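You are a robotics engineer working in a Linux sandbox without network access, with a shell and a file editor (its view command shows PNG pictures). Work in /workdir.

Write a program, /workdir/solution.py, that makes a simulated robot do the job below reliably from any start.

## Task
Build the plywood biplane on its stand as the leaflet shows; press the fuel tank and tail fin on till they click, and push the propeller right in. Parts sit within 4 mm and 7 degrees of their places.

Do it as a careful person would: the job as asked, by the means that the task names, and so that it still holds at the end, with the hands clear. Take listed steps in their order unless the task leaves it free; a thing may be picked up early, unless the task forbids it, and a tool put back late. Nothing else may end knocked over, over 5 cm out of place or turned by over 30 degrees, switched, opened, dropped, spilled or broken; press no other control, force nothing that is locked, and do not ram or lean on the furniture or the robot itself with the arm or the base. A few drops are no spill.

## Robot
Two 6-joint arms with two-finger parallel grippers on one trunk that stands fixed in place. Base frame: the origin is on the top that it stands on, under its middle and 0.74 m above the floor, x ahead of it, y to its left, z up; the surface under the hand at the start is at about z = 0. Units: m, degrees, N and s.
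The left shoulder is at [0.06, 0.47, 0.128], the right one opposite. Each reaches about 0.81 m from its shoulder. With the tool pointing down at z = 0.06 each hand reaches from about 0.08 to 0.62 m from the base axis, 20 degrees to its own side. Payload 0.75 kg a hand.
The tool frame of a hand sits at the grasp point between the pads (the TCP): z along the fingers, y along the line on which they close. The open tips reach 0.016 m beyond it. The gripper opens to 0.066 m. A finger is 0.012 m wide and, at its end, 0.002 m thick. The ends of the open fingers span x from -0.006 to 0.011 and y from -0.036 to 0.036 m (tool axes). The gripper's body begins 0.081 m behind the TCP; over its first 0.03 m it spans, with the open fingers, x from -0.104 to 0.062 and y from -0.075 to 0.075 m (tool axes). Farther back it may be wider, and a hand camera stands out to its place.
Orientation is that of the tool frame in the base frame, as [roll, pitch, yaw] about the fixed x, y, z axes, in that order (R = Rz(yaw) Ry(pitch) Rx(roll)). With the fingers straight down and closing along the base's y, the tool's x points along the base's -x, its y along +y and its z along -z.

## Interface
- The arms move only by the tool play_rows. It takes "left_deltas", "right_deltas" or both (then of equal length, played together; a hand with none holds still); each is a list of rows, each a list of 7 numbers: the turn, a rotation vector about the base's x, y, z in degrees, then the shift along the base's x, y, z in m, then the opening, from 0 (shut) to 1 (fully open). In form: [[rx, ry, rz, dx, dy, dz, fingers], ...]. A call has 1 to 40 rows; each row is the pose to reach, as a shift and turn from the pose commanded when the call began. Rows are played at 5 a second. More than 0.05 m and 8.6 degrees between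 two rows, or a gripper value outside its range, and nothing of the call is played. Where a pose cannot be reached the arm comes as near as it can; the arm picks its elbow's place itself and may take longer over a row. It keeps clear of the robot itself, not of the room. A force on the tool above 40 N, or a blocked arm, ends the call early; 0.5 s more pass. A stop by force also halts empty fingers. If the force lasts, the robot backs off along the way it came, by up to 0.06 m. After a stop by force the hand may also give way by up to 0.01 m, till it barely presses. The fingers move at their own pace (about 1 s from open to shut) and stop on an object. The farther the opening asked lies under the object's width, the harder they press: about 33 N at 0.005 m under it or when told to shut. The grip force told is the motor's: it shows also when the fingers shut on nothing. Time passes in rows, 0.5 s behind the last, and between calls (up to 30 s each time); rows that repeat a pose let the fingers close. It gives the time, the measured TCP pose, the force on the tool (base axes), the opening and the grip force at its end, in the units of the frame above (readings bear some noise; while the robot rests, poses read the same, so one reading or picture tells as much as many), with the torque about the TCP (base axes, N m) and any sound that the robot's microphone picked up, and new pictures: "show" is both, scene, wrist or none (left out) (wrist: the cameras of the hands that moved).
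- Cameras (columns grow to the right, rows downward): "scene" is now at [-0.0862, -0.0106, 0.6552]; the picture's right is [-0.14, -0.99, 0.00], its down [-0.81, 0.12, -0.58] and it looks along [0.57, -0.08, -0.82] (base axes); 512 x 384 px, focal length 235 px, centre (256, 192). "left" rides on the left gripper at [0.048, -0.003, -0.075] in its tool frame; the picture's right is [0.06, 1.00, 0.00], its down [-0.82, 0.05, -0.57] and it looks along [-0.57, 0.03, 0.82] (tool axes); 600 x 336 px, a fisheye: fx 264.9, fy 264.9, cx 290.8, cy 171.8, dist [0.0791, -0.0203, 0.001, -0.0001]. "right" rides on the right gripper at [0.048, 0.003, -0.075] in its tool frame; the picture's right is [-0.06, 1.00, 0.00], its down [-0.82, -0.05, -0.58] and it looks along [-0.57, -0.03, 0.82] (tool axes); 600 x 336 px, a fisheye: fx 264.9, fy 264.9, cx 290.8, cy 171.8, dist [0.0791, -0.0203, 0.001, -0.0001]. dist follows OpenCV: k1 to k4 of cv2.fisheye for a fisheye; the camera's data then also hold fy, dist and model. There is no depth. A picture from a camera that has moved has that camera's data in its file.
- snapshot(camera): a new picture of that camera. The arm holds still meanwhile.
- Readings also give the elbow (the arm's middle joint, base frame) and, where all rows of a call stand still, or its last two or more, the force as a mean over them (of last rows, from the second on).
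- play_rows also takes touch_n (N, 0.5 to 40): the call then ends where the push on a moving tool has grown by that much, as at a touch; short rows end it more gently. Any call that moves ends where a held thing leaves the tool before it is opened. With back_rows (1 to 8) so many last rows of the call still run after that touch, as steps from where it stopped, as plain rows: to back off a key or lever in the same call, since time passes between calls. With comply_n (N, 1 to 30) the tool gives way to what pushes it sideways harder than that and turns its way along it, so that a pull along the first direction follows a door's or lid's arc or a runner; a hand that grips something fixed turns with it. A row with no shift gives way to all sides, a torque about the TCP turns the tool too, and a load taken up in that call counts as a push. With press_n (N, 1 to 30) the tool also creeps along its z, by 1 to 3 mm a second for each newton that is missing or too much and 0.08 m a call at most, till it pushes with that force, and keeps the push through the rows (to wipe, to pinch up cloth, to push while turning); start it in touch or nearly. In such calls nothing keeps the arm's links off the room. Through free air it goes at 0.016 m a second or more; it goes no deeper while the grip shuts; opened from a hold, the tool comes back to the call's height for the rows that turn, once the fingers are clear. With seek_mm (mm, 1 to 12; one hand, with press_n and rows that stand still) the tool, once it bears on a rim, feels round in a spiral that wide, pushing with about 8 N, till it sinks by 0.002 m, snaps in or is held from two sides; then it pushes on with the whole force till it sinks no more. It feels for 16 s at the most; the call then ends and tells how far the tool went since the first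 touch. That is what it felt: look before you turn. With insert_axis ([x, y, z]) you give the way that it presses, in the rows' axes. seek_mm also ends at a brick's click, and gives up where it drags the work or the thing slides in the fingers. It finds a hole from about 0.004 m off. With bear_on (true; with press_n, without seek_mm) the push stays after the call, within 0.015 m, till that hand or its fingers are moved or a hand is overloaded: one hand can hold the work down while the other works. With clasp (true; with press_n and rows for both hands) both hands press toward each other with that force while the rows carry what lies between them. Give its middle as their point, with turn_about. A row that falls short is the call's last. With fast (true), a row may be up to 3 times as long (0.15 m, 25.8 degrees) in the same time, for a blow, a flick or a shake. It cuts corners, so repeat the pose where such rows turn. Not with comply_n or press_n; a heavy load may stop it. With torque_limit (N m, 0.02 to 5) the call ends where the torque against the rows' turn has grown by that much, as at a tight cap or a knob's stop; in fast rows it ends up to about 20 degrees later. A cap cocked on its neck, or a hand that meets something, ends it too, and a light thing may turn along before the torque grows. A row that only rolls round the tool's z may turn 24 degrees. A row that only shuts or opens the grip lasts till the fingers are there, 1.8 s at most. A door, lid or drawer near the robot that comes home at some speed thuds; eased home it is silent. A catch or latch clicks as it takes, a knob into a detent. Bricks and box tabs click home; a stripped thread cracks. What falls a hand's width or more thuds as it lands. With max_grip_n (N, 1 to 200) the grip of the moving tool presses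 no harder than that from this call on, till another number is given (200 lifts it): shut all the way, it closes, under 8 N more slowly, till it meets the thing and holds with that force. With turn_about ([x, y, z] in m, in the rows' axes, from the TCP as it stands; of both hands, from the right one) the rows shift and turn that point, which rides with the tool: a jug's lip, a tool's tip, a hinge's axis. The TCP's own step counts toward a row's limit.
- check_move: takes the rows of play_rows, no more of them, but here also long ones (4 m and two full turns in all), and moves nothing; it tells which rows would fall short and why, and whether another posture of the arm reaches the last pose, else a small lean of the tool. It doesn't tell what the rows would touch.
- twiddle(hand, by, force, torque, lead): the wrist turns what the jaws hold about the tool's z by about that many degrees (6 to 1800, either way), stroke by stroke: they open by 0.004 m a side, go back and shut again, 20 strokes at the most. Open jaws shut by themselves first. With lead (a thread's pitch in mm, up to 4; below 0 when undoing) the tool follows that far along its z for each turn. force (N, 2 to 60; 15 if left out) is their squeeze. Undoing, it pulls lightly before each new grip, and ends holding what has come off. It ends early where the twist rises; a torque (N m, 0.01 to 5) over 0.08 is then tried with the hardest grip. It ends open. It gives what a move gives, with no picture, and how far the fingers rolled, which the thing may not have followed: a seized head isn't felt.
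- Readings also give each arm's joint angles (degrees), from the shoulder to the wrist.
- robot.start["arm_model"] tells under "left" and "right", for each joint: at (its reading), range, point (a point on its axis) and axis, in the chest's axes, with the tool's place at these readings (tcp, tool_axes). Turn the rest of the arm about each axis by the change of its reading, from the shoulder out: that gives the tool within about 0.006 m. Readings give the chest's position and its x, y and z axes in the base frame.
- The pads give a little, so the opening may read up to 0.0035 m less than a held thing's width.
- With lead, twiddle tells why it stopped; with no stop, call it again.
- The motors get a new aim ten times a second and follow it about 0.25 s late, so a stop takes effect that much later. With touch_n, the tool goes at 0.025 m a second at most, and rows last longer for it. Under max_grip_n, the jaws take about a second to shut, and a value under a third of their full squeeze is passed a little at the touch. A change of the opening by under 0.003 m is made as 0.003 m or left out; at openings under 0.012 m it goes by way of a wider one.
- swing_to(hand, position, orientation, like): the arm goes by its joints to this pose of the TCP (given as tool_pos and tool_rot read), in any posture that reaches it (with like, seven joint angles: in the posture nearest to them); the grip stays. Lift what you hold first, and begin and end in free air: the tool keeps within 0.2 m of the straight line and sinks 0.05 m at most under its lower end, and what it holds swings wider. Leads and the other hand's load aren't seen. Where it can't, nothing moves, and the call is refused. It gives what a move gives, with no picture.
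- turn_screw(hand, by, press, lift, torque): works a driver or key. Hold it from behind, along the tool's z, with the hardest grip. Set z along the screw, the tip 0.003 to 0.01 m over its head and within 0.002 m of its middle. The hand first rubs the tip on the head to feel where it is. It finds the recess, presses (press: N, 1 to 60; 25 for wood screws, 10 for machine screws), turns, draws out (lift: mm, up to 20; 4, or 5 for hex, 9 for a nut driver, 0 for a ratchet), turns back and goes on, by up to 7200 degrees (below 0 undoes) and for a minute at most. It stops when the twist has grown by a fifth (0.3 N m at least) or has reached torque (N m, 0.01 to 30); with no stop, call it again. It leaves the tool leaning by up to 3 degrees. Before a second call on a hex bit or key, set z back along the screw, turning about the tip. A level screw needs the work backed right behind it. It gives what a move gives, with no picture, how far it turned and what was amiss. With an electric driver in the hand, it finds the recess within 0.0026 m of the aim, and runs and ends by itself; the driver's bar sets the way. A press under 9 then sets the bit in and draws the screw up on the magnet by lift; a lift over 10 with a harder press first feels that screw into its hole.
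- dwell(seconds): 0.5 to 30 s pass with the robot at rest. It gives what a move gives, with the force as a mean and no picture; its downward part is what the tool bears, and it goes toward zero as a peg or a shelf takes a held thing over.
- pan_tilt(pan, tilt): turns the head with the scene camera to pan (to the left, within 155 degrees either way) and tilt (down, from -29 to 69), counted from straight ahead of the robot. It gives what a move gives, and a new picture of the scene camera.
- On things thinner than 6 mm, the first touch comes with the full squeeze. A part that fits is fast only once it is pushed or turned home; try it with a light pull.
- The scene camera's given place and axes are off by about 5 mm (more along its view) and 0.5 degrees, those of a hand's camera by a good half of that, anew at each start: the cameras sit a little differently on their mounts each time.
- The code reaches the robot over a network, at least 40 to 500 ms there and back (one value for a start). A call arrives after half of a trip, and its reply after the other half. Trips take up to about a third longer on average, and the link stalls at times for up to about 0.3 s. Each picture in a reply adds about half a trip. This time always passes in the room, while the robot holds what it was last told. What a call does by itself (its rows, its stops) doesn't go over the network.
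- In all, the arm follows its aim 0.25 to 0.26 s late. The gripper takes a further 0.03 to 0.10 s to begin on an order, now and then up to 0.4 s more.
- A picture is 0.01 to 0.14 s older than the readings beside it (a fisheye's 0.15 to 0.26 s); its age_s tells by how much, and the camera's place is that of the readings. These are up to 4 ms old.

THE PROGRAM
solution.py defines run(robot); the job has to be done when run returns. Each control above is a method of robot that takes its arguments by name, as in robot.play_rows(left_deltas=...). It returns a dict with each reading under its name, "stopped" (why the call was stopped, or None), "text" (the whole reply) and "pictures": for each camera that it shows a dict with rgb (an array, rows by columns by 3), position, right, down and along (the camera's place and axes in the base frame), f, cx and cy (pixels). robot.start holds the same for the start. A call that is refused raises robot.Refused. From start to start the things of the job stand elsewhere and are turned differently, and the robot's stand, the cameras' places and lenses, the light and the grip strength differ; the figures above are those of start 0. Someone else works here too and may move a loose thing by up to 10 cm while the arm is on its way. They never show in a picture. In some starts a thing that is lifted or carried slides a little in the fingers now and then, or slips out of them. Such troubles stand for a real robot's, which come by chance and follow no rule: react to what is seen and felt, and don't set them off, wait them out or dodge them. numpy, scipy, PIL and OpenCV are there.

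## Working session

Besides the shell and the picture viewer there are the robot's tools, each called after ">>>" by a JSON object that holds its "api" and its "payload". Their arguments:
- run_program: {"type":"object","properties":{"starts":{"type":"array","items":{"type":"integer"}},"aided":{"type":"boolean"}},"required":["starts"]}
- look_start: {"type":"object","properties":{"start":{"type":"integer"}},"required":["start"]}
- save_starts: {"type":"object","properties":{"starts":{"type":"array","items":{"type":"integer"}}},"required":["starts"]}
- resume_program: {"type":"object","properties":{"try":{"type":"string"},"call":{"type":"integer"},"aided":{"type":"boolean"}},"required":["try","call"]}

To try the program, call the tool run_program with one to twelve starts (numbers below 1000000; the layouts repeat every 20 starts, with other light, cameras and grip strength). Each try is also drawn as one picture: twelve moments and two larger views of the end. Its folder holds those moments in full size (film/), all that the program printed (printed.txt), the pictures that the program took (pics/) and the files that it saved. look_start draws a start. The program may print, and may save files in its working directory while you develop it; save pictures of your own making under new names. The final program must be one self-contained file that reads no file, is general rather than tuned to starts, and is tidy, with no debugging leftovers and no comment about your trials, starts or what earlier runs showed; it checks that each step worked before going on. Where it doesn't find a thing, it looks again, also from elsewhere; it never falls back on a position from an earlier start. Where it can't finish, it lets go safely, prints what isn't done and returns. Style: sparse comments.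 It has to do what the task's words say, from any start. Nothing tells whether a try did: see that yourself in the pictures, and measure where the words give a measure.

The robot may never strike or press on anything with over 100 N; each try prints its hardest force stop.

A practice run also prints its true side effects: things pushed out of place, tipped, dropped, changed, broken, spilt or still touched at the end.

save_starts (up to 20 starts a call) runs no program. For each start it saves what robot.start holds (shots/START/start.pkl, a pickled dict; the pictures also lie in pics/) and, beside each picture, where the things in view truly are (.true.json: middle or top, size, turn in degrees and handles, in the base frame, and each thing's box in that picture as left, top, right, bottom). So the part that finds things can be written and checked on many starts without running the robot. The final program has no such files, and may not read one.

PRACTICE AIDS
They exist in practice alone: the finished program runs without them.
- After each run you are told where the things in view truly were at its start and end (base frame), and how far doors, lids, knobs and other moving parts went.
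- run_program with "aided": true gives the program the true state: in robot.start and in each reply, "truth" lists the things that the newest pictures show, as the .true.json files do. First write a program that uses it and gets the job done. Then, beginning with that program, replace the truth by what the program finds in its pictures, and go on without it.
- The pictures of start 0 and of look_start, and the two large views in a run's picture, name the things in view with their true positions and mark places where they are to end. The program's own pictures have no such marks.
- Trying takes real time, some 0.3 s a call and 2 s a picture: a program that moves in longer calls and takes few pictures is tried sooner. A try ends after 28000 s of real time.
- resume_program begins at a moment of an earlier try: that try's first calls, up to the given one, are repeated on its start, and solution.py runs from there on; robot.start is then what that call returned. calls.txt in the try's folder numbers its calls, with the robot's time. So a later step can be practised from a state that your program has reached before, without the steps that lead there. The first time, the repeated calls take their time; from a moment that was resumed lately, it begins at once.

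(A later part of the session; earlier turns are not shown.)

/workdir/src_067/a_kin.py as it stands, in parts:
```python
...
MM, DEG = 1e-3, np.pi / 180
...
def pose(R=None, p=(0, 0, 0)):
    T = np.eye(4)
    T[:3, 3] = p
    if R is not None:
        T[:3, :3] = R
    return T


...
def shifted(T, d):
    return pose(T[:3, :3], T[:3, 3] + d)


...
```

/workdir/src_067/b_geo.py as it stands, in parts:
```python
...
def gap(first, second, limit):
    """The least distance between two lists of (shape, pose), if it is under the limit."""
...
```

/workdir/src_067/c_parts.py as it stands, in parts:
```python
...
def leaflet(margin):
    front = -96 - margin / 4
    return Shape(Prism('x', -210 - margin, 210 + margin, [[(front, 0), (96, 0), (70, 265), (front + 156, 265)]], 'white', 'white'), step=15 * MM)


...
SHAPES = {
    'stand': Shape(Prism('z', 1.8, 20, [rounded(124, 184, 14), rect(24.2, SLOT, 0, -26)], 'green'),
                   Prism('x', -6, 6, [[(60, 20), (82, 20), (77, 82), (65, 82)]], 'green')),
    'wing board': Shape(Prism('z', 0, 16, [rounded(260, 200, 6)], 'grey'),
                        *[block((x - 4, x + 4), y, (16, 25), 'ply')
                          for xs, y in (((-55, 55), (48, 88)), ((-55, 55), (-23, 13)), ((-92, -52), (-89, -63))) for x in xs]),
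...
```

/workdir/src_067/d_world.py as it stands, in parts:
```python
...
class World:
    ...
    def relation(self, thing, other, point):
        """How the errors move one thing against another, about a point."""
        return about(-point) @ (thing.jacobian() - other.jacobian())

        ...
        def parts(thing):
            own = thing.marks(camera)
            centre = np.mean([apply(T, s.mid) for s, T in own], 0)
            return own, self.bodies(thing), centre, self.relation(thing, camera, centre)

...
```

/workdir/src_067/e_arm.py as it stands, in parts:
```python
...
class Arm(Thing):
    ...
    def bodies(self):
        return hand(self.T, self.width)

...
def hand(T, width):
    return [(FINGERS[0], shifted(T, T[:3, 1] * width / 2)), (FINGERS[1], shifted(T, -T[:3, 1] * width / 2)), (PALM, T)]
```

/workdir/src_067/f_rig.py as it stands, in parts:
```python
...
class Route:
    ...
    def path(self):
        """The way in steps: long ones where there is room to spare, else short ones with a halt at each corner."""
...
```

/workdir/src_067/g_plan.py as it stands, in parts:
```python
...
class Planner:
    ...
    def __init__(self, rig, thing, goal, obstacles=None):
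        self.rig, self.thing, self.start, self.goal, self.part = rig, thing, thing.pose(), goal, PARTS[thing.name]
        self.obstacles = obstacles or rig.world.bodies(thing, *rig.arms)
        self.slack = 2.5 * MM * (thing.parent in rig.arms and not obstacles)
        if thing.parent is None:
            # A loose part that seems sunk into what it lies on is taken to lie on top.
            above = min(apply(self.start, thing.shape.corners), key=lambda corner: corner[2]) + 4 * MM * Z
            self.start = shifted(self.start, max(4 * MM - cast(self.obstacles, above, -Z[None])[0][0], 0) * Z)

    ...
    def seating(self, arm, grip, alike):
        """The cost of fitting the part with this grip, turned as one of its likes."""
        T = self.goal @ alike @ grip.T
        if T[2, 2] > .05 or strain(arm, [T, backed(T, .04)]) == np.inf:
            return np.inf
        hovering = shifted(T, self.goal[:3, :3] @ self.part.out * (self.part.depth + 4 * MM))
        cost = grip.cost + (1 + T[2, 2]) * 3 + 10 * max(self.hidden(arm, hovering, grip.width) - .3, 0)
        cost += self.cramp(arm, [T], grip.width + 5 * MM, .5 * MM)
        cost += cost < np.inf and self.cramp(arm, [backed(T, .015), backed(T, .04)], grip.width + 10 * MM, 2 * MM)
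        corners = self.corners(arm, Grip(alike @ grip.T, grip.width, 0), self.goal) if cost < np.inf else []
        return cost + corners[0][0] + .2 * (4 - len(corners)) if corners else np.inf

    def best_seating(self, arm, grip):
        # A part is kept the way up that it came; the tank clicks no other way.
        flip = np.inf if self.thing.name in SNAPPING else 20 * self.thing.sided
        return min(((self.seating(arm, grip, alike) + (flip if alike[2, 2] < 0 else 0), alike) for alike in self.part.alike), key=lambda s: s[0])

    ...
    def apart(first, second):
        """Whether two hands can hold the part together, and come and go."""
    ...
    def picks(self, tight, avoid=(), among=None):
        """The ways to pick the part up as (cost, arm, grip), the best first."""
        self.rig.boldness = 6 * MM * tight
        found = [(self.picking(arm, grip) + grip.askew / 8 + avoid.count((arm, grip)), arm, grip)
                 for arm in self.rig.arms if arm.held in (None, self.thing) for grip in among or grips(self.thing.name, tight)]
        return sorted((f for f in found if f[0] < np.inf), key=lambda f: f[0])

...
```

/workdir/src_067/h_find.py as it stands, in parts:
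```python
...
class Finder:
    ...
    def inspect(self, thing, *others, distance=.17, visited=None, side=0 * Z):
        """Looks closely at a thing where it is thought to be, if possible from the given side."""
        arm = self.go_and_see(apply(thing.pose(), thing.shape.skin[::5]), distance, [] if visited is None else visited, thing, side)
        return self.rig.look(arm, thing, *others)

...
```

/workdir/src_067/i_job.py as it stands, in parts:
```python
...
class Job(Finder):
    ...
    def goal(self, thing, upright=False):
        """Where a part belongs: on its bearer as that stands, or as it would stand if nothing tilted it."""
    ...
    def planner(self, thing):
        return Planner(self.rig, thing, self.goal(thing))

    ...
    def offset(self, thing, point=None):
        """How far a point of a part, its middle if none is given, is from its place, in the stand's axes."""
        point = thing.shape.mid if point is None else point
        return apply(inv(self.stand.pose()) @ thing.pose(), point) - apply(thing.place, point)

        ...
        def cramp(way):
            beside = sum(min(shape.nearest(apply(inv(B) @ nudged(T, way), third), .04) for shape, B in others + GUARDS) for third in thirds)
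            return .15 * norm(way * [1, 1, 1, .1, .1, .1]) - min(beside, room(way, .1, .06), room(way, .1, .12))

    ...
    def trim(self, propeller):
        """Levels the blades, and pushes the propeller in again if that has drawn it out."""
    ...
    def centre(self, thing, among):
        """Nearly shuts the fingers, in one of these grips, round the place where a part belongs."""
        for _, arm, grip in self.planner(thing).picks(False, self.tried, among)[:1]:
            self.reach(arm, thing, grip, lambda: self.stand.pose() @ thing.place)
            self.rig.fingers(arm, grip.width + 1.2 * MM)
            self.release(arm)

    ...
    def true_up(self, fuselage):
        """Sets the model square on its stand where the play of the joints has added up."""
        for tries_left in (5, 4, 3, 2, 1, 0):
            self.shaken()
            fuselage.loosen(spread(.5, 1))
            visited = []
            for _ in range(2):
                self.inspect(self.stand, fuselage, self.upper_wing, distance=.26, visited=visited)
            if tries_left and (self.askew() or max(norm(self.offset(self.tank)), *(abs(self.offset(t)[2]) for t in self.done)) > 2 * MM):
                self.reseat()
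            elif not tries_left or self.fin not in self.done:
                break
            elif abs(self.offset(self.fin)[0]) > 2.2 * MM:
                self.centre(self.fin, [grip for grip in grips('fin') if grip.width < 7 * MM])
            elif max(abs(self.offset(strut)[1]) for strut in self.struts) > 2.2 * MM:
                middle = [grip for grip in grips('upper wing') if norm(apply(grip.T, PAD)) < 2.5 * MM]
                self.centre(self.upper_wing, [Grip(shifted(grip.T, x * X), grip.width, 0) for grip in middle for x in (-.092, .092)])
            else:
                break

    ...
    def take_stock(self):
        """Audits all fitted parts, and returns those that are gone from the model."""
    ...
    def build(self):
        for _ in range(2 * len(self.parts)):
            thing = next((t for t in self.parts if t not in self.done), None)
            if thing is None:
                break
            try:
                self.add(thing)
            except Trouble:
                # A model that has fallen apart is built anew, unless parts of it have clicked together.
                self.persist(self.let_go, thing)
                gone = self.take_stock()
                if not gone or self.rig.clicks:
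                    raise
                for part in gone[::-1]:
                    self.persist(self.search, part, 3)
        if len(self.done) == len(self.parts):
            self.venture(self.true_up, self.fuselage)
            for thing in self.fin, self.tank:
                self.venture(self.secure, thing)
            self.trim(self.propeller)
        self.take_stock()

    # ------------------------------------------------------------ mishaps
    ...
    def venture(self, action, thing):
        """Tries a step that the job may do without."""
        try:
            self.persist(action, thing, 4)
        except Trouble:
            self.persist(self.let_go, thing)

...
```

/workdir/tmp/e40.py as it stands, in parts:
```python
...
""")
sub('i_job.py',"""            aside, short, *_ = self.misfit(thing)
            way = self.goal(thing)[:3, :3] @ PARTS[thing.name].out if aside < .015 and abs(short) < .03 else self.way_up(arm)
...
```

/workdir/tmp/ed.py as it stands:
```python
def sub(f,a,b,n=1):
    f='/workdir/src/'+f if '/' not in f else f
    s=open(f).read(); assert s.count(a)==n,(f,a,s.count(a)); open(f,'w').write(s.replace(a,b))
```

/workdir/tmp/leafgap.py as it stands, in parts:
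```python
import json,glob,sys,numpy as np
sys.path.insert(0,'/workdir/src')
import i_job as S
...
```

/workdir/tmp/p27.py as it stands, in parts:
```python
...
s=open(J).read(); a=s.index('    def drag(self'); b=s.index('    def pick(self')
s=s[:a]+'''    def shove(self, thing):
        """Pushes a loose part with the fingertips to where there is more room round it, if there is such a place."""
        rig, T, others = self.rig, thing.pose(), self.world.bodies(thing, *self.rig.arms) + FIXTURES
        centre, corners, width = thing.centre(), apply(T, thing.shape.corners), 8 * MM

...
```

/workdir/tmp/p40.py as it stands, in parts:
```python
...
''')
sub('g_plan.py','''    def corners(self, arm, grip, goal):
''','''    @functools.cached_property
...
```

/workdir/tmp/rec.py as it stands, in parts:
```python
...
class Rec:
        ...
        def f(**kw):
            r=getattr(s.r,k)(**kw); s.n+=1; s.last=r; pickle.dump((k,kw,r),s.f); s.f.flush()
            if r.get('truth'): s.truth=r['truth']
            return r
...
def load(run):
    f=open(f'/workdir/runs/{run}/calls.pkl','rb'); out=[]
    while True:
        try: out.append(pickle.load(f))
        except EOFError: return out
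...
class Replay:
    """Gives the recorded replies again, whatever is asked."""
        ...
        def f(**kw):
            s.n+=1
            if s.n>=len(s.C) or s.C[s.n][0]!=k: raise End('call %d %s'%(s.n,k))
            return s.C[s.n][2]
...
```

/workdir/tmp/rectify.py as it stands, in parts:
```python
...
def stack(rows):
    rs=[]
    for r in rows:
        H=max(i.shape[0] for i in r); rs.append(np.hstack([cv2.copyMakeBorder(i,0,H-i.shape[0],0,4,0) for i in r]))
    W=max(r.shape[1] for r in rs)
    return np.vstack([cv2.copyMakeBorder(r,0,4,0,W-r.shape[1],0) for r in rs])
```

View /workdir/tmp/o.png

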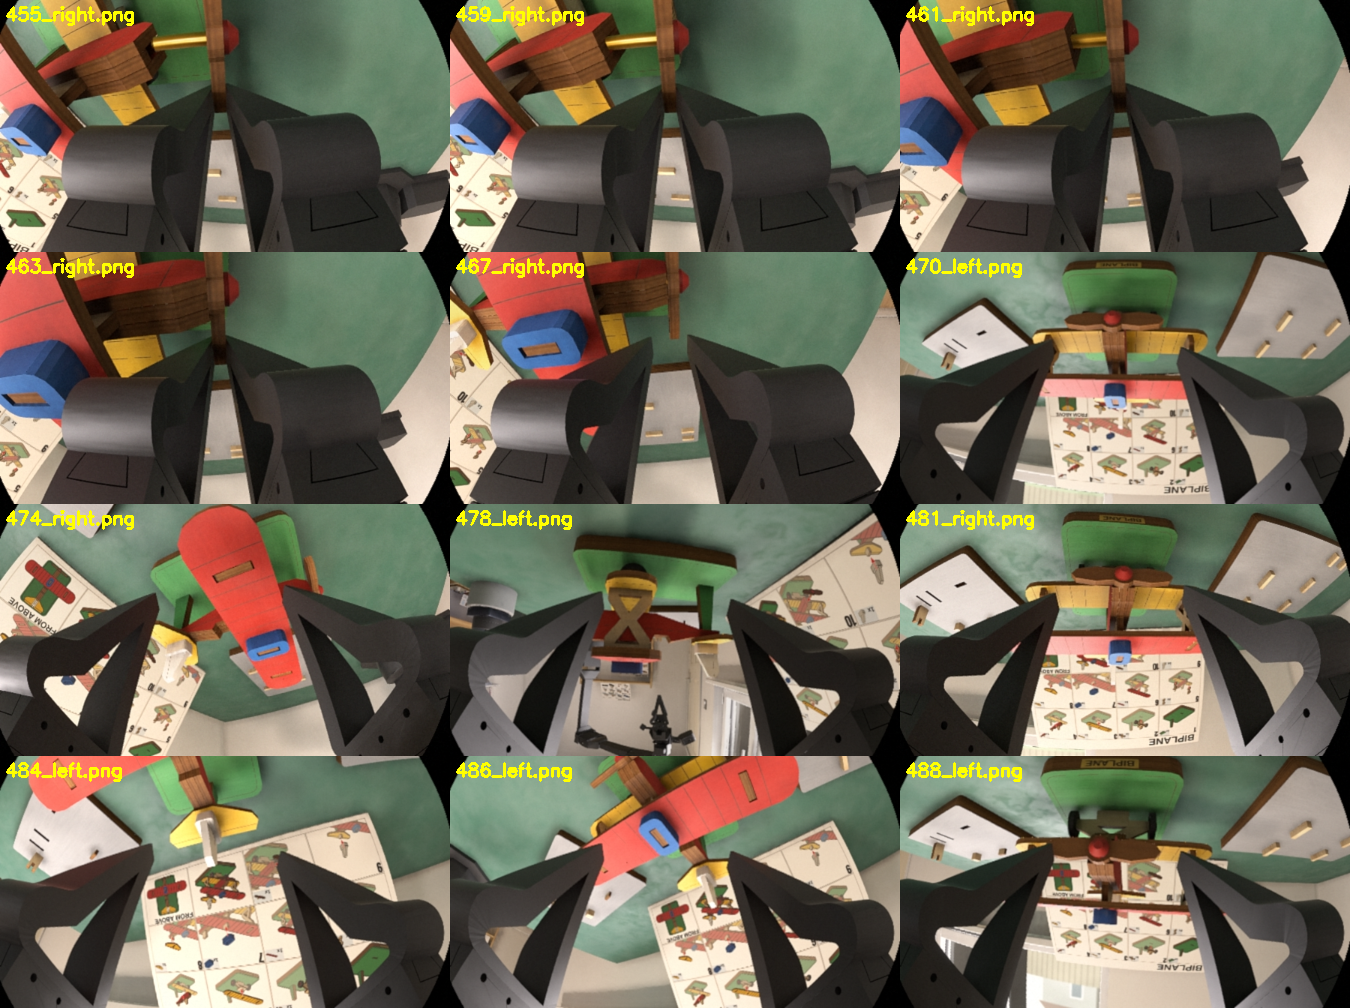

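```bash
cd /workdir; export OMP_NUM_THREADS=1; cat > tmp/t91.py <<'E'
import sys,os,glob; sys.path[:0]=['/workdir/src','/workdir/tmp']
from i_job import *
import i_job, d_world
from rec import *
np.set_printoptions(precision=1,suppress=True,linewidth=200)
A=Job.askew
import inspect as I
for run in sys.argv[1:]:
    R=Replay(run); R.n,job=pickle.load(open('/workdir/runs/%s/state_9.pkl'%run,'rb')); job.rig.robot=R
    for t in job.world.things: t.shape=SHAPES.get(t.name,t.shape)
    out=[]
    def askew(s):
        if I.stack()[1].function=='true_up':
            G=s.world.relation(s.fin,s.stand,s.fin.centre()); d=s.stand.pose()[:3,0]
            out.append('%.1f(%.2f)'%(s.offset(s.fin)[0]*1e3,1e3*np.sqrt(d@(G@s.world.cov@G.T)[:3,:3]@d)))
        return A(s)
    Job.askew=askew
    try: job.build()
    except BaseException as e: out.append(repr(e)[:40])
    print(run,out,'final %.1f'%(job.offset(job.fin)[0]*1e3),flush=True)
E
ls -d runs/067* runs/068* | sed 's/runs\///' > /tmp/rs; (timeout 550 python3 tmp/t91.py $(head -12 /tmp/rs) > /tmp/a1 2>&1 &) ; timeout 550 python3 tmp/t91.py $(tail -12 /tmp/rs) > /tmp/a2 2>&1; sleep 15; cat /tmp/a1 /tmp/a2; sed -n 309,335p src/h_find.py
```

```text
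067_start414 ['2.0(0.13)'] final 0.3
067_start415 ['0.9(0.15)'] final 2.0
067_start430 ['1.8(0.18)'] final 1.6
067_start431 ['-1.2(0.14)'] final -1.2
067_start432 ['-1.9(0.13)'] final -1.8
067_start433 ['1.3(0.13)'] final 1.4
067_start434 ['-0.9(0.16)', '1.8(0.13)'] final 1.8
067_start435 ['3.9(0.17)', '0.4(0.15)', '0.4(0.14)'] final 0.4
067_start436 ['-2.1(0.16)'] final -1.3
067_start437 ['-1.9(0.28)'] final -2.5
067_start438 ['-2.0(0.38)'] final -2.0
067_start439 ['-0.2(0.31)'] final 0.4
068_start440 ['-0.0(0.16)'] final -0.2
068_start441 ['-2.0(0.16)'] final -2.0
068_start442 ['1.4(0.14)', '1.3(0.13)'] final 1.4
068_start443 ['-0.4(0.20)'] final -1.3
068_start444 ['-3.8(0.15)', '-0.4(0.15)', '-0.4(0.14)'] final -1.6
068_start445 ['-2.5(0.14)', '0.2(0.14)'] final 0.2
068_start446 ['-2.3(0.31)', '-1.3(0.17)'] final -1.1
068_start447 ['0.0(0.23)'] final 0.1
068_start448 ['0.5(0.26)'] final 0.3
068_start449 ['0.3(0.17)'] final -0.3
068_start462 ['1.0(0.15)'] final 1.1
068_start465 ['-4.0(0.12)', '0.1(0.14)', '1.1(0.17)'] final 0.4
        if best[1] is None and distance > .26:
            raise Trouble('no place to look from')
        return best[1:] if best[1] else self.viewpoint(points, distance + .04, arms, visited, thing, side)

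    def go_and_see(self, points, distance, visited, thing=None, side=0 * Z):
        rig = self.rig
        arm, T = self.viewpoint(points, distance, [a for a in rig.arms if not a.held], visited, thing, side)
        rig.park(rig.other(arm))
        rig.travel(arm, T)
        rig.fingers(arm, WIDEST)
        visited.append(arm.camera.pose()[:3, 3])
        return arm

    def inspect(self, thing, *others, distance=.17, visited=None, side=0 * Z):
        """Looks closely at a thing where it is thought to be, if possible from the given side."""
        arm = self.go_and_see(apply(thing.pose(), thing.shape.skin[::5]), distance, [] if visited is None else visited, thing, side)
        return self.rig.look(arm, thing, *others)

    def rest(self, thing):
        """A loose part touches what is under it."""
        points = apply(thing.pose(), thing.shape.corners)
        under = [b for t in self.furniture.values() for b in t.bodies()]
        height = np.min([points[:, 2]] + [s.pieces[0].distance(apply(inv(T), points)) for s, T in under], 0)
        if abs(height.min()) < 8 * MM:
            G = about(-points[height.argmin()])[2:3] @ thing.jacobian()
            self.world.constrain(G, -height.min(keepdims=True), np.eye(1) * (.7 * MM) ** 2)
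            up = max((thing.pose()[:3, :3] @ up for up in rests(thing.name)), key=lambda up: up[2])
```

```bash
cd /workdir; export OMP_NUM_THREADS=1; rm -rf src_071; cp -r src src_071; cd tmp; python3 - <<'E'
from ed import sub
sub('g_plan.py',"""        self.slack = 2.5 * MM * (thing.parent in rig.arms and not obstacles)
""","""        self.leaflet = [body for body in self.obstacles if body[0] is SHAPES['leaflet']]
        self.slack = 2.5 * MM * (thing.parent in rig.arms and not obstacles)
""")
sub('g_plan.py',"""        cost += self.cramp(arm, [T], grip.width + 5 * MM, .5 * MM)
""","""        # The hand leans over as a part turns in its fingers, so it keeps well off the leaflet.
        cost += 2.5 * (1 - gap(hand(hovering, grip.width), self.leaflet, .05) / .05)
        cost += self.cramp(arm, [T], grip.width + 5 * MM, .5 * MM)
""")
sub('i_job.py',"""                self.inspect(self.stand, fuselage, self.upper_wing, distance=.26, visited=visited)
            if tries_left""","""                self.inspect(self.stand, fuselage, self.upper_wing, distance=.26, visited=visited)
            if self.fin in self.done:
                self.inspect(self.fin, fuselage)
            if tries_left""")
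sub('i_job.py',"""        if len(self.done) == len(self.parts):
            self.venture(self.true_up, self.fuselage)
            for thing in self.fin, self.tank:
                self.venture(self.secure, thing)
            self.trim(self.propeller)
        self.take_stock()
""","""        for _ in range(2):
            if len(self.done) == len(self.parts):
                self.venture(self.true_up, self.fuselage)
                for thing in self.fin, self.tank:
                    self.venture(self.secure, thing)
                self.trim(self.propeller)
            self.take_stock()
            # Levelling the blades may have swung the tail aside again.
            if abs(self.offset(self.fin)[0]) < 2.7 * MM:
                break
""")
E
cd ..; diff -r src src_071 -x __pycache__ | grep -c '^<'; cat tmp/devjob.py | head -80
cat > tmp/t92.py <<'E'
import sys,os,glob; sys.path[:0]=['/workdir/src','/workdir/tmp']
from i_job import *
from rec import *
np.set_printoptions(precision=2,suppress=True,linewidth=200)
for run in sys.argv[1:]:
  for k in range(10):
    n,job=pickle.load(open('/workdir/runs/%s/state_%s.pkl'%(run,k),'rb'))
    for t in job.world.things: t.shape=SHAPES.get(t.name,t.shape)
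    th=job.parts[len(job.done)]
    if not th.found: continue
    def plan(old):
        job.rig.rng=np.random.default_rng(0); P=job.planner(th)
        if old: P.leaflet=[]
        c,plan=P.plan(P.picks(False))
        if not plan: return 99,'none'
        arm,g,_=plan[-1]; T=P.goal@P.best_seating(arm,g)[1]@g.T; H=shifted(T,P.goal[:3,:3]@P.part.out*(P.part.depth+4*MM))
        d=1e3*gap(hand(H,g.width),job.leaflet.bodies(),.1)
        return d,'%.1f n%d %s z%s p%s gap %.0f'%(c,len(plan),arm.side,T[:3,2],g.T[:3,3]*1e3,d)
    d,s=plan(True)
    if d<50: print(run,th.name,'\n   ',s,'\n   ',plan(False)[1],flush=True)
E
(timeout 560 python3 tmp/t92.py $(head -12 /tmp/rs) > /tmp/a1 2>&1 &) ; timeout 560 python3 tmp/t92.py $(tail -12 /tmp/rs) > /tmp/a2 2>&1; sleep 10; pgrep -f t92; cat /tmp/a1 /tmp/a2
```

```text
15
import sys,os,traceback,time,pickle; sys.path[:0]=['/workdir/src','/workdir/tmp']
from dev import *
import i_job
from i_job import *
from rec import *
LOG=open('log.txt','w',buffering=1); os.makedirs('ov',exist_ok=True)
ST={'n0':0,'rec':None,'cpu':0}
def say(*a):
    r=ST['rec']; print('%d'%(ST['n0']+r.n),'%.0f'%getattr(r,'last',r.start).get('t',0),*a,file=LOG)
def wrap(cls,name,after=None,before=None):
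    f=getattr(cls,name)
    def g(*a,**k):
        if before: before(*a,**k)
        r=f(*a,**k)
        if after: after(r,*a,**k)
        return r
    setattr(cls,name,g)
def overlay(pic,rig,focus):
    t=time.process_time(); n=ST['n0']+ST['rec'].n
    im=draw(pic,rig.world,1.5,things=[t for t in rig.world.things if t.fit is not None or t in focus])
    cv2.putText(im,str(n),(200,20),0,.6,(0,255,255),2); cv2.imwrite('ov/%d.jpg'%n,im); ST['cpu']+=time.process_time()-t
    say('  look',' '.join('%s%s:%.2f/%d'%('*'*(t in focus),t.name[:5],t.fit.support,t.fit.count) for t in rig.world.things if t.fit is not None and (t.fit.count or t in focus)))
wrap(Rig,'look',lambda r,rig,arm,*focus:overlay(r,rig,focus))
wrap(Rig,'look_round',lambda r,rig,*a:overlay(r,rig,()))
def called(r,rig,control,**k):
    e=extra(r) if control!='snapshot' else ''
    if r.get('stopped') or 'heard' in e or 'reach' in e or 'click' in e: say('  !!',control,e[:300])
wrap(Rig,'call',called)
wrap(Finder,'identify',lambda r,s,t,*a,**k:say(' identify',t.name,r,(t.centre()*1e3).round(0),t.pose()[2,:3].round(2),'z',t.pose()[:3,2].round(1)))
wrap(Finder,'find_leaflet',lambda r,s,p:say(' leaflet',s.leaflet.found,(s.leaflet.T[:2,3]*1e3).round()))
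wrap(Planner,'plan',lambda r,s,*a:say(' plan',s.thing.name,'%.1f'%r[0],'bold'*(s.rig.boldness>0),[(a.side,round(g.width*1e3),(apply(g.T,PAD)*1e3).round().tolist(),g.T[:3,2].round(1).tolist()) for a,g,_ in r[1] or []]))
wrap(Job,'take',lambda r,s,arm,t,g:say(' took',t.name,'w %.1f'%(arm.width*1e3),(between(g.T,inv(t.T))*[1e3,1e3,1e3,57,57,57]).round(1)))
def fl(r,s,*a):
    M=inv(s.job.goal(s.thing)@tilted(s.part,s.corner,s.stage[3]))@s.thing.pose()
    say('   stage',s.stage.round(1),'read',s.read.round(1),'seen',r.round(1),'rot',(rotvec(M[:3,:3])/DEG).round(1),'S',(s.job.stand.pose()[:2,3]*1e3).round(1))
wrap(Fitting,'look',fl,lambda s,*a:setattr(s,'read',s.place()))
def err(job,t): 
    M=inv(job.stand.pose()@t.place)@t.pose(); return np.r_[(apply(M,t.shape.mid)-t.shape.mid)*1e3,rotvec(M[:3,:3])/DEG].round(1)
def save(job,tag):
    rob=job.rig.robot; job.rig.robot=None; n=ST['n0']+ST['rec'].n
    pickle.dump((n,job),open('state_%s.pkl'%tag,'wb')); job.rig.robot=rob; say('saved',tag,'call',ST['rec'].n)
def begin(robot,state=None):
    ST['rec']=robot=Rec(robot)
    if state is None: return Job(robot)
    ST['n0'],job=pickle.load(open('/workdir/runs/'+state,'rb')); job.rig.robot=robot
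    for t in job.world.things: t.shape=SHAPES.get(t.name)
    if 'leaflet' in job.furniture: job.leaflet=job.furniture.pop('leaflet')
    job.__dict__.setdefault('head_poses',HEAD_POSES); job.rig.__dict__.setdefault('rng',np.random.default_rng(0)); job.rig.__dict__.setdefault('clicks',0); job.rig.__dict__.setdefault('boldness',0); job.__dict__.setdefault('tried',[])
    for t in job.parts: t.__dict__.setdefault('clicks',0); t.__dict__.setdefault('stuck',False); t.__dict__.setdefault('sunk',False); t.__dict__.setdefault('sided',True); t.__dict__.setdefault('misses',0)
    _,job.lower_wing,job.fuselage,*job.struts,job.upper_wing,job.tank,_,job.fin,job.propeller=job.parts; job.attempt=0
    job.propeller.place=PARTS['propeller'].place.copy(); job.rig.wall=max(job.rig.wall,.565)
    for a in job.rig.arms:
        a.adrift=True; a.command=a.tool; a.joints=list(robot.start[a.side+'_joint angles'])
    for t in job.done:
        if t.parent is not job.bearer(t): t.attach(job.bearer(t))
    return job
def auto(robot,*states):
    def far(s):
        job=pickle.load(open('/workdir/runs/'+s,'rb'))[1]; return sum(norm(a.tool[:3,3]-robot.start[a.side+'_tool_pos']) for a in job.rig.arms)
    return begin(robot,min(states,key=far))
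def resumed(robot,run,k,n,step=None):
    """State k of a run, replayed up to its call n; then the real robot takes over."""
    R=Replay(run); job=begin(R,'%s/state_%s.pkl'%(run,k)); R.n=ST['n0']; R.C=R.C[:n+1]; F={}
    wrap(Fitting,'__init__',lambda r,s,*a:F.update(f=s))
    cmd={}
    wrap(Rig,'play',lambda r,rig,arm,*a,**k:cmd.update({arm:arm.command}))
    try: (step or (lambda j:j.fit(j.parts[k])))(job)
    except End: pass
    ST['n0']=n; ST['rec']=job.rig.robot=Rec(robot); return job,F.get('f')
def side_view(rig,b,point,azs,dists=(.16,.19,.22),elevs=(10,20,30)):
    obst=rig.world.bodies(b); C=[]
    for az,roll,up,elev,dist in itertools.product(azs,(0,180),(-15,0,15),elevs,dists):
        d=rz(az*DEG)@ry(elev*DEG)@X; d2=rz(az*DEG)@ry((elev+up)*DEG)@X; right=unit(np.cross(d2,Z)); R=np.c_[right,np.cross(d2,right),d2]@rz(roll*DEG)
        Tt=pose(R,point-d*dist)@inv(b.camera.T); q=ik(b.side,Tt)
        if reachable(q) and rig.room(b,q,obst,.03,partner=rig.other(b).q)>.014: C.append((.2*abs(q[3])+.2*abs(q[5])+abs(up)*.01+elev*.03+dist*20,(az,elev,dist),Tt))
    c=min(C,key=lambda c:c[0]); rig.travel(b,c[2]); return c[1]
def tru(job,names=('lower wing','fuselage','wing strut','upper wing')):
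    T=ST['rec'].truth or []
    return ' '.join('%s z%s t%d'%(t['name'][:3],[round(z*1e3) for z in t['foot_top_z']],t['tilt']) for n in names for t in T if t['name']==n)
def errs(job,P): return ' '.join('%s%s'%(p.name[:2],err(job,p)[[0,2,4,5]]) for p in P)
067_start415 tailplane 
    13.0 n2 right z[-0.22  0.97  0.  ] p[40.63  8.24  3.  ] gap 30 
    14.1 n2 right z[-0.22  0.97  0.  ] p[40.63  8.24  3.  ] gap 30
067_start430 tailplane 
    13.2 n2 right z[-0.68  0.73  0.  ] p[34.97 19.56  3.  ] gap 30 
    13.0 n2 right z[0.03 1.   0.  ] p[40.39 11.54  3.  ] gap 84
067_start435 tailplane 
    12.9 n2 right z[-0.22  0.97  0.  ] p[40.63  8.24  3.  ] gap 27 
    14.1 n2 right z[-0.22  0.97  0.  ] p[40.63  8.24  3.  ] gap 27
068_start442 propeller 
    5.6 n2 left z[-0.23  0.1  -0.97] p[-25.97  -8.5   20.56] gap 21 
    7.0 n2 left z[-0.23  0.1  -0.97] p[-25.97  -8.5   20.56] gap 21
068_start443 propeller 
    5.5 n1 right z[-0.02  0.5  -0.87] p[-21.54  -8.5   22.39] gap 41 
    6.0 n1 right z[-0.02  0.5  -0.87] p[-21.54  -8.5   22.39] gap 41
068_start444 tailplane 
    11.2 n2 right z[-0.27  0.96 -0.  ] p[38.56 15.97  3.  ] gap 43 
    11.5 n2 right z[-0.01  1.   -0.  ] p[40. 13.  3.] gap 57
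068_start448 tailplane 
    11.5 n2 right z[-0.39  0.92 -0.  ] p[40.63  8.24  3.  ] gap 39 
    12.0 n2 right z[-0.39  0.92 -0.  ] p[40.63  8.24  3.  ] gap 39
068_start449 tailplane 
    12.2 n2 right z[-0.47  0.88 -0.01] p[-34.97  19.56   3.  ] gap 39 
    12.3 n2 right z[ 0.03  1.   -0.01] p[-28.76  21.63   3.  ] gap 73
068_start462 undercarriage 
    5.6 n1 left z[-0.31 -0.81 -0.5 ] p[  0.   -12.39  62.54] gap 44 
    5.9 n1 left z[-0.31 -0.81 -0.5 ] p[  0.   -12.39  62.54] gap 44
068_start462 propeller 
    5.6 n2 left z[-0.24  0.09 -0.97] p[-25.97  -8.5   20.56] gap 20 
    7.1 n2 left z[-0.24  0.09 -0.97] p[-25.97  -8.5   20.56] gap 20
```

```bash
cd /workdir; export OMP_NUM_THREADS=1; cd tmp; python3 - <<'E'
from ed import sub
sub('g_plan.py',"""        # The hand leans over as a part turns in its fingers, so it keeps well off the leaflet.
        cost += 2.5 * (1 - gap(hand(hovering, grip.width), self.leaflet, .05) / .05)
""","""        if self.thing.name == 'propeller':
            # The hand leans over as a blade turns in its fingers, so it keeps well off the leaflet.
            cost += 8 * (1 - gap(hand(hovering, grip.width), self.leaflet, .04) / .04)
""")
E
cd ..; sed -i 's/for k in range(10)/for k in (9,)/' tmp/t92.py; timeout 500 python3 tmp/t92.py $(cat /tmp/rs) 2>&1; ls runs/0{59,61,63,65}_start{2,362,382,402}/state_9.pkl 2>/dev/null
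cat > tmp/t93.py <<'E'
import sys,os,glob; sys.path[:0]=['/workdir/src','/workdir/tmp']
from i_job import *
from rec import *
np.set_printoptions(precision=2,suppress=True,linewidth=200)
n,job=pickle.load(open('/workdir/runs/068_start462/state_9.pkl','rb'))
for t in job.world.things: t.shape=SHAPES.get(t.name,t.shape)
P=job.planner(job.propeller); picks=P.picks(False)
for c,a,g in picks[:8]: print('pick %.1f'%c,a.side,g.T[:3,3]*1e3,g.T[:3,2])
for c,arm,g in sorted(P.ends,key=lambda e:e[0])[:14]:
    T=P.goal@P.best_seating(arm,g)[1]@g.T
    print('  %.1f'%c,arm.side,'z',T[:3,2],'p',g.T[:3,3]*1e3,g.T[:3,2],'gap %.0f'%(1e3*gap(hand(T,g.width),job.leaflet.bodies(),.1)),[round(p[0],1) for p in picks if p[1] is not arm and P.apart(p[2],g)][:3])
E
python3 tmp/t93.py
```

```text
068_start442 propeller 
    5.6 n2 left z[-0.23  0.1  -0.97] p[-25.97  -8.5   20.56] gap 21 
    9.4 n2 left z[-0.23  0.1  -0.97] p[-25.97  -8.5   20.56] gap 21
068_start443 propeller 
    5.5 n1 right z[-0.02  0.5  -0.87] p[-21.54  -8.5   22.39] gap 41 
    5.5 n1 right z[-0.02  0.5  -0.87] p[-21.54  -8.5   22.39] gap 41
068_start462 propeller 
    5.6 n2 left z[-0.24  0.09 -0.97] p[-25.97  -8.5   20.56] gap 20 
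    9.6 n2 left z[-0.24  0.09 -0.97] p[-25.97  -8.5   20.56] gap 20
pick 0.0 right [36.  -8.5 22. ] [ 0.  0. -1.]
pick 0.0 right [38.97 -8.5  20.56] [-0.26  0.   -0.97]
pick 0.1 right [-25.03  -8.5   20.56] [-0.26  0.   -0.97]
pick 0.1 right [-28.   -8.5  22. ] [ 0.  0. -1.]
pick 0.1 right [32.76 -8.5  22.63] [ 0.26  0.   -0.97]
pick 0.2 right [41.46 -8.5  18.39] [-0.5   0.   -0.87]
pick 0.4 right [-31.24  -8.5   22.63] [ 0.26  0.   -0.97]
pick 0.4 right [43.31 -8.5  15.66] [-0.71  0.   -0.71]
  1.2 left z [ 0. -0. -1.] p [-36.   -8.5  22. ] [ 0.  0. -1.] gap 46 []
  1.5 left z [ 0.24 -0.1  -0.97] p [25.97 -8.5  20.56] [-0.26  0.   -0.97] gap 100 []
  1.6 left z [ 0.47 -0.18 -0.86] p [28.46 -8.5  18.39] [-0.5   0.   -0.87] gap 100 []
  1.6 left z [ 0.24 -0.1  -0.97] p [-32.76  -8.5   22.63] [-0.26  0.   -0.97] gap 80 []
  2.1 left z [ 0. -0. -1.] p [36.  -8.5 22. ] [ 0.  0. -1.] gap 100 []
  2.3 left z [ 0. -0. -1.] p [-23.   -8.5  22. ] [ 0.  0. -1.] gap 57 []
  2.5 left z [ 0.24 -0.1  -0.97] p [38.97 -8.5  20.56] [-0.26  0.   -0.97] gap 100 []
  2.6 left z [ 0.47 -0.18 -0.86] p [41.46 -8.5  18.39] [-0.5   0.   -0.87] gap 100 []
  2.8 left z [-0.24  0.09 -0.97] p [32.76 -8.5  22.63] [ 0.26  0.   -0.97] gap 100 []
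  3.3 left z [ 0. -0. -1.] p [23.  -8.5 22. ] [ 0.  0. -1.] gap 100 []
  4.1 left z [ 0.47 -0.18 -0.86] p [-29.46  -8.5   22.39] [-0.5   0.   -0.87] gap 91 []
  4.6 left z [ 0.47 -0.18 -0.86] p [21.54 -8.5  22.39] [-0.5   0.   -0.87] gap 100 []
  4.8 left z [-0.24  0.09 -0.97] p [-25.97  -8.5   20.56] [ 0.26  0.   -0.97] gap 27 [np.float64(0.4), np.float64(1.5)]
  5.2 left z [ 0.24 -0.1  -0.97] p [18.24 -8.5  22.63] [-0.26  0.   -0.97] gap 100 []
```

```bash
cd /workdir; export OMP_NUM_THREADS=1; cat >> tmp/t93.py <<'E'
print('---')
for c,arm,g in sorted(P.ends,key=lambda e:e[0]):
    T=P.goal@P.best_seating(arm,g)[1]@g.T; ok=[round(float(p[0]),1) for p in picks if p[1] is not arm and P.apart(p[2],g)][:3]
    own=[round(float(p[0]),1) for p in picks if p[1] is arm and p[2] is g]
    if ok or own: print('  %.1f'%c,arm.side,'z',T[:3,2],'p',g.T[:3,3]*1e3,g.T[:3,2],'gap %.0f'%(1e3*gap(hand(T,g.width),job.leaflet.bodies(),.1)),ok,own)
E
python3 tmp/t93.py | sed -n '/---/,$p'; grep -h "plan propeller" runs/06[3-8]*/log.txt | awk '{print $5,$6,$7,$8,$9,$10,$11,$12,$13,$14,$15,$16,$17,$18,$19,$20,$21,$22}' | grep "), (" | sed 's/^[0-9.]* *//' | sort | uniq -c | sort -rn | head -12
```

```text
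---
  4.8 left z [-0.24  0.09 -0.97] p [-25.97  -8.5   20.56] [ 0.26  0.   -0.97] gap 27 [0.4, 1.5] []
  8.1 left z [-0.24  0.09 -0.97] p [-38.97  -8.5   20.56] [ 0.26  0.   -0.97] gap 16 [0.4, 1.5] []
  10.5 left z [ 0.93 -0.36  0.  ] p [ 34.  -12.5  10. ] [-1.  0.  0.] gap 100 [0.1, 0.1, 0.4] []
  11.1 left z [ 0.81 -0.59  0.  ] p [ 32.56 -15.47  10.  ] [-0.97  0.26  0.  ] gap 91 [0.1, 0.1, 0.4] []
  11.7 left z [ 0.93 -0.36  0.  ] p [34.  -4.5 10. ] [-1.  0.  0.] gap 100 [0.1, 0.1, 0.4] []
  12.7 left z [ 0.81 -0.59  0.  ] p [34.63 -7.74 10.  ] [-0.97  0.26  0.  ] gap 90 [0.1, 0.1, 0.4] []
  21.2 left z [ 0. -0. -1.] p [36.  -8.5 -2. ] [-0.  0.  1.] gap 46 [0.1, 0.1, 0.4] []
  21.5 left z [ 0.24 -0.1  -0.97] p [-25.97  -8.5   -0.56] [0.26 0.   0.97] gap 100 [0.0, 0.0, 0.1] []
  21.6 left z [ 0.47 -0.18 -0.86] p [-28.46  -8.5    1.61] [0.5  0.   0.87] gap 100 [0.0, 0.0, 0.1] []
  21.6 left z [ 0.24 -0.1  -0.97] p [32.76 -8.5  -2.63] [0.26 0.   0.97] gap 80 [0.1, 0.1, 0.4] []
  22.1 left z [ 0. -0. -1.] p [-36.   -8.5  -2. ] [-0.  0.  1.] gap 100 [0.0, 0.0, 0.1] []
  22.3 left z [ 0. -0. -1.] p [23.  -8.5 -2. ] [-0.  0.  1.] gap 57 [0.1, 0.1, 0.4] []
  22.5 left z [ 0.24 -0.1  -0.97] p [-38.97  -8.5   -0.56] [0.26 0.   0.97] gap 100 [0.0, 0.0, 0.1] []
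  22.6 left z [ 0.47 -0.18 -0.86] p [-41.46  -8.5    1.61] [0.5  0.   0.87] gap 100 [0.0, 0.0, 0.1] []
  22.8 left z [-0.24  0.09 -0.97] p [-32.76  -8.5   -2.63] [-0.26  0.    0.97] gap 100 [0.0, 0.0, 0.1] []
  23.3 left z [ 0. -0. -1.] p [-23.   -8.5  -2. ] [-0.  0.  1.] gap 100 [0.0, 0.0, 0.1] []
  24.1 left z [ 0.47 -0.18 -0.86] p [29.46 -8.5  -2.39] [0.5  0.   0.87] gap 91 [0.1, 0.1, 0.4] []
  24.6 left z [ 0.47 -0.18 -0.86] p [-21.54  -8.5   -2.39] [0.5  0.   0.87] gap 100 [0.0, 0.0, 0.1] []
  24.8 left z [-0.24  0.09 -0.97] p [25.97 -8.5  -0.56] [-0.26  0.    0.97] gap 27 [0.1, 0.1, 0.4] []
  25.2 left z [ 0.24 -0.1  -0.97] p [-18.24  -8.5   -2.63] [0.26 0.   0.97] gap 100 [0.0, 0.0, 0.1] []
  25.3 left z [-0.24  0.09 -0.97] p [18.24 -8.5  -2.63] [-0.26  0.    0.97] gap 77 [0.1, 0.1, 0.4] []
  25.5 left z [-0.47  0.18 -0.87] p [-29.46  -8.5   -2.39] [-0.5   0.    0.87] gap 95 [0.0, 0.0, 0.1] []
  26.6 left z [ 0.47 -0.18 -0.86] p [-34.54  -8.5   -2.39] [0.5  0.   0.87] gap 100 [0.0, 0.0, 0.1] []
  27.8 left z [ 0.24 -0.1  -0.97] p [-31.24  -8.5   -2.63] [0.26 0.   0.97] gap 100 [0.0, 0.0, 0.1] []
  28.1 left z [-0.24  0.09 -0.97] p [38.97 -8.5  -0.56] [-0.26  0.    0.97] gap 16 [0.1, 0.1, 0.4] []
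  28.2 left z [ 0. -0. -1.] p [-28.   -8.5  -2. ] [-0.  0.  1.] gap 99 [0.0, 0.0, 0.1] []
  28.2 left z [-0.24  0.09 -0.97] p [31.24 -8.5  -2.63] [-0.26  0.    0.97] gap 66 [0.1, 0.1, 0.4] []
  28.8 left z [-0.24  0.09 -0.97] p [-25.03  -8.5   -0.56] [-0.26  0.    0.97] gap 68 [0.0, 0.0, 0.1] []
  29.2 left z [ 0. -0. -1.] p [28.  -8.5 -2. ] [-0.  0.  1.] gap 82 [0.1, 0.1, 0.4] []
  29.6 left z [ 0.24 -0.1  -0.97] p [25.03 -8.5  -0.56] [0.26 0.   0.97] gap 89 [0.1, 0.1, 0.4] []
  30.5 left z [ 0.93 -0.36  0.  ] p [-34.  -12.5  10. ] [1. 0. 0.] gap 100 [0.0, 0.0, 0.1] []
  31.1 left z [ 0.81 -0.59  0.  ] p [-32.56 -15.47  10.  ] [0.97 0.26 0.  ] gap 91 [0.0, 0.0, 0.1] []
  31.7 left z [ 0.93 -0.36  0.  ] p [-34.   -4.5  10. ] [1. 0. 0.] gap 100 [0.0, 0.0, 0.1] []
  32.7 left z [ 0.81 -0.59  0.  ] p [-34.63  -7.74  10.  ] [0.97 0.26 0.  ] gap 90 [0.0, 0.0, 0.1] []
      4 [('left', 16, [-22.0, -9.0, 10.0], [0.0, 1.0, 0.0]), ('right', 6, [32.0, -8.0, 10.0], [0.3, 0.0, -1.0])] 
      3 [('right', 6, [32.0, -8.0, 10.0], [-0.7, 0.0, -0.7]), ('left', 6, [-19.0, -8.0, 10.0], [0.3, 0.0, -1.0])] 
      3 [('right', 6, [-32.0, -8.0, 10.0], [0.5, 0.0, -0.9]), ('left', 6, [19.0, -8.0, 10.0], [-0.7, 0.0, -0.7])] 
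      3 [('left', 16, [-22.0, -8.0, 10.0], [0.0, 1.0, 0.0]), ('right', 6, [32.0, -8.0, 10.0], [0.3, 0.0, -1.0])] 
      2 [('left', 16, [-22.0, -9.0, 10.0], [-0.3, 1.0, 0.0]), ('right', 6, [32.0, -8.0, 10.0], [0.3, 0.0, -1.0])] 
      1 [('right', 6, [33.0, -9.0, 6.0], [-0.7, -0.0, -0.7]), ('left', 6, [-19.0, -8.0, 10.0], [0.3, 0.0, -1.0])] 
      1 [('right', 6, [33.0, -9.0, 10.0], [-0.0, -0.0, -1.0]), ('left', 16, [-22.0, -8.0, 10.0], [0.0, 1.0, 0.0])] 
      1 [('right', 6, [32.0, -8.0, 8.0], [-0.7, 0.0, -0.7]), ('left', 6, [-19.0, -8.0, 10.0], [0.3, 0.0, -1.0])] 
      1 [('right', 6, [32.0, -8.0, 8.0], [-0.7, -0.0, -0.7]), ('left', 6, [-19.0, -8.0, 10.0], [0.3, 0.0, -1.0])] 
      1 [('right', 6, [19.0, -9.0, 11.0], [-0.3, -0.0, -1.0]), ('left', 6, [-19.0, -8.0, 10.0], [0.7, 0.0, -0.7])] 
      1 [('right', 6, [-33.0, -8.0, 9.0], [0.5, 0.0, -0.9]), ('left', 6, [19.0, -8.0, 10.0], [-0.7, 0.0, -0.7])] 
      1 [('right', 6, [-32.0, -9.0, 8.0], [0.5, -0.0, -0.9]), ('left', 6, [19.0, -8.0, 10.0], [-0.7, 0.0, -0.7])] 
```

```bash
cd /workdir; export OMP_NUM_THREADS=1; cp src_071/g_plan.py src/g_plan.py; diff -r src_071 src -x __pycache__; python3 tmp/bundle.py; cp solution.py tmp/bundle_072.py; python3 -m pyflakes solution.py 2>&1 | head; cd /tmp/fk; python3 /workdir/tmp/fake.py 7 2>&1 | tail -3
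```

```text
diff -r -x __pycache__ src_071/i_job.py src/i_job.py
612a613,614
>             if self.fin in self.done:
>                 self.inspect(self.fin, fuselage)
675,680c677,686
<         if len(self.done) == len(self.parts):
<             self.venture(self.true_up, self.fuselage)
<             for thing in self.fin, self.tank:
<                 self.venture(self.secure, thing)
<             self.trim(self.propeller)
<         self.take_stock()
---
>         for _ in range(2):
>             if len(self.done) == len(self.parts):
>                 self.venture(self.true_up, self.fuselage)
>                 for thing in self.fin, self.tank:
>                     self.venture(self.secure, thing)
>                 self.trim(self.propeller)
>             self.take_stock()
>             # Levelling the blades may have swung the tail aside again.
>             if abs(self.offset(self.fin)[0]) < 2.7 * MM:
>                 break
2522 lines
python3.13: No module named pyflakes
the fingers did not close on the upper wing
the fingers did not close on the upper wing
The biplane is built.
```

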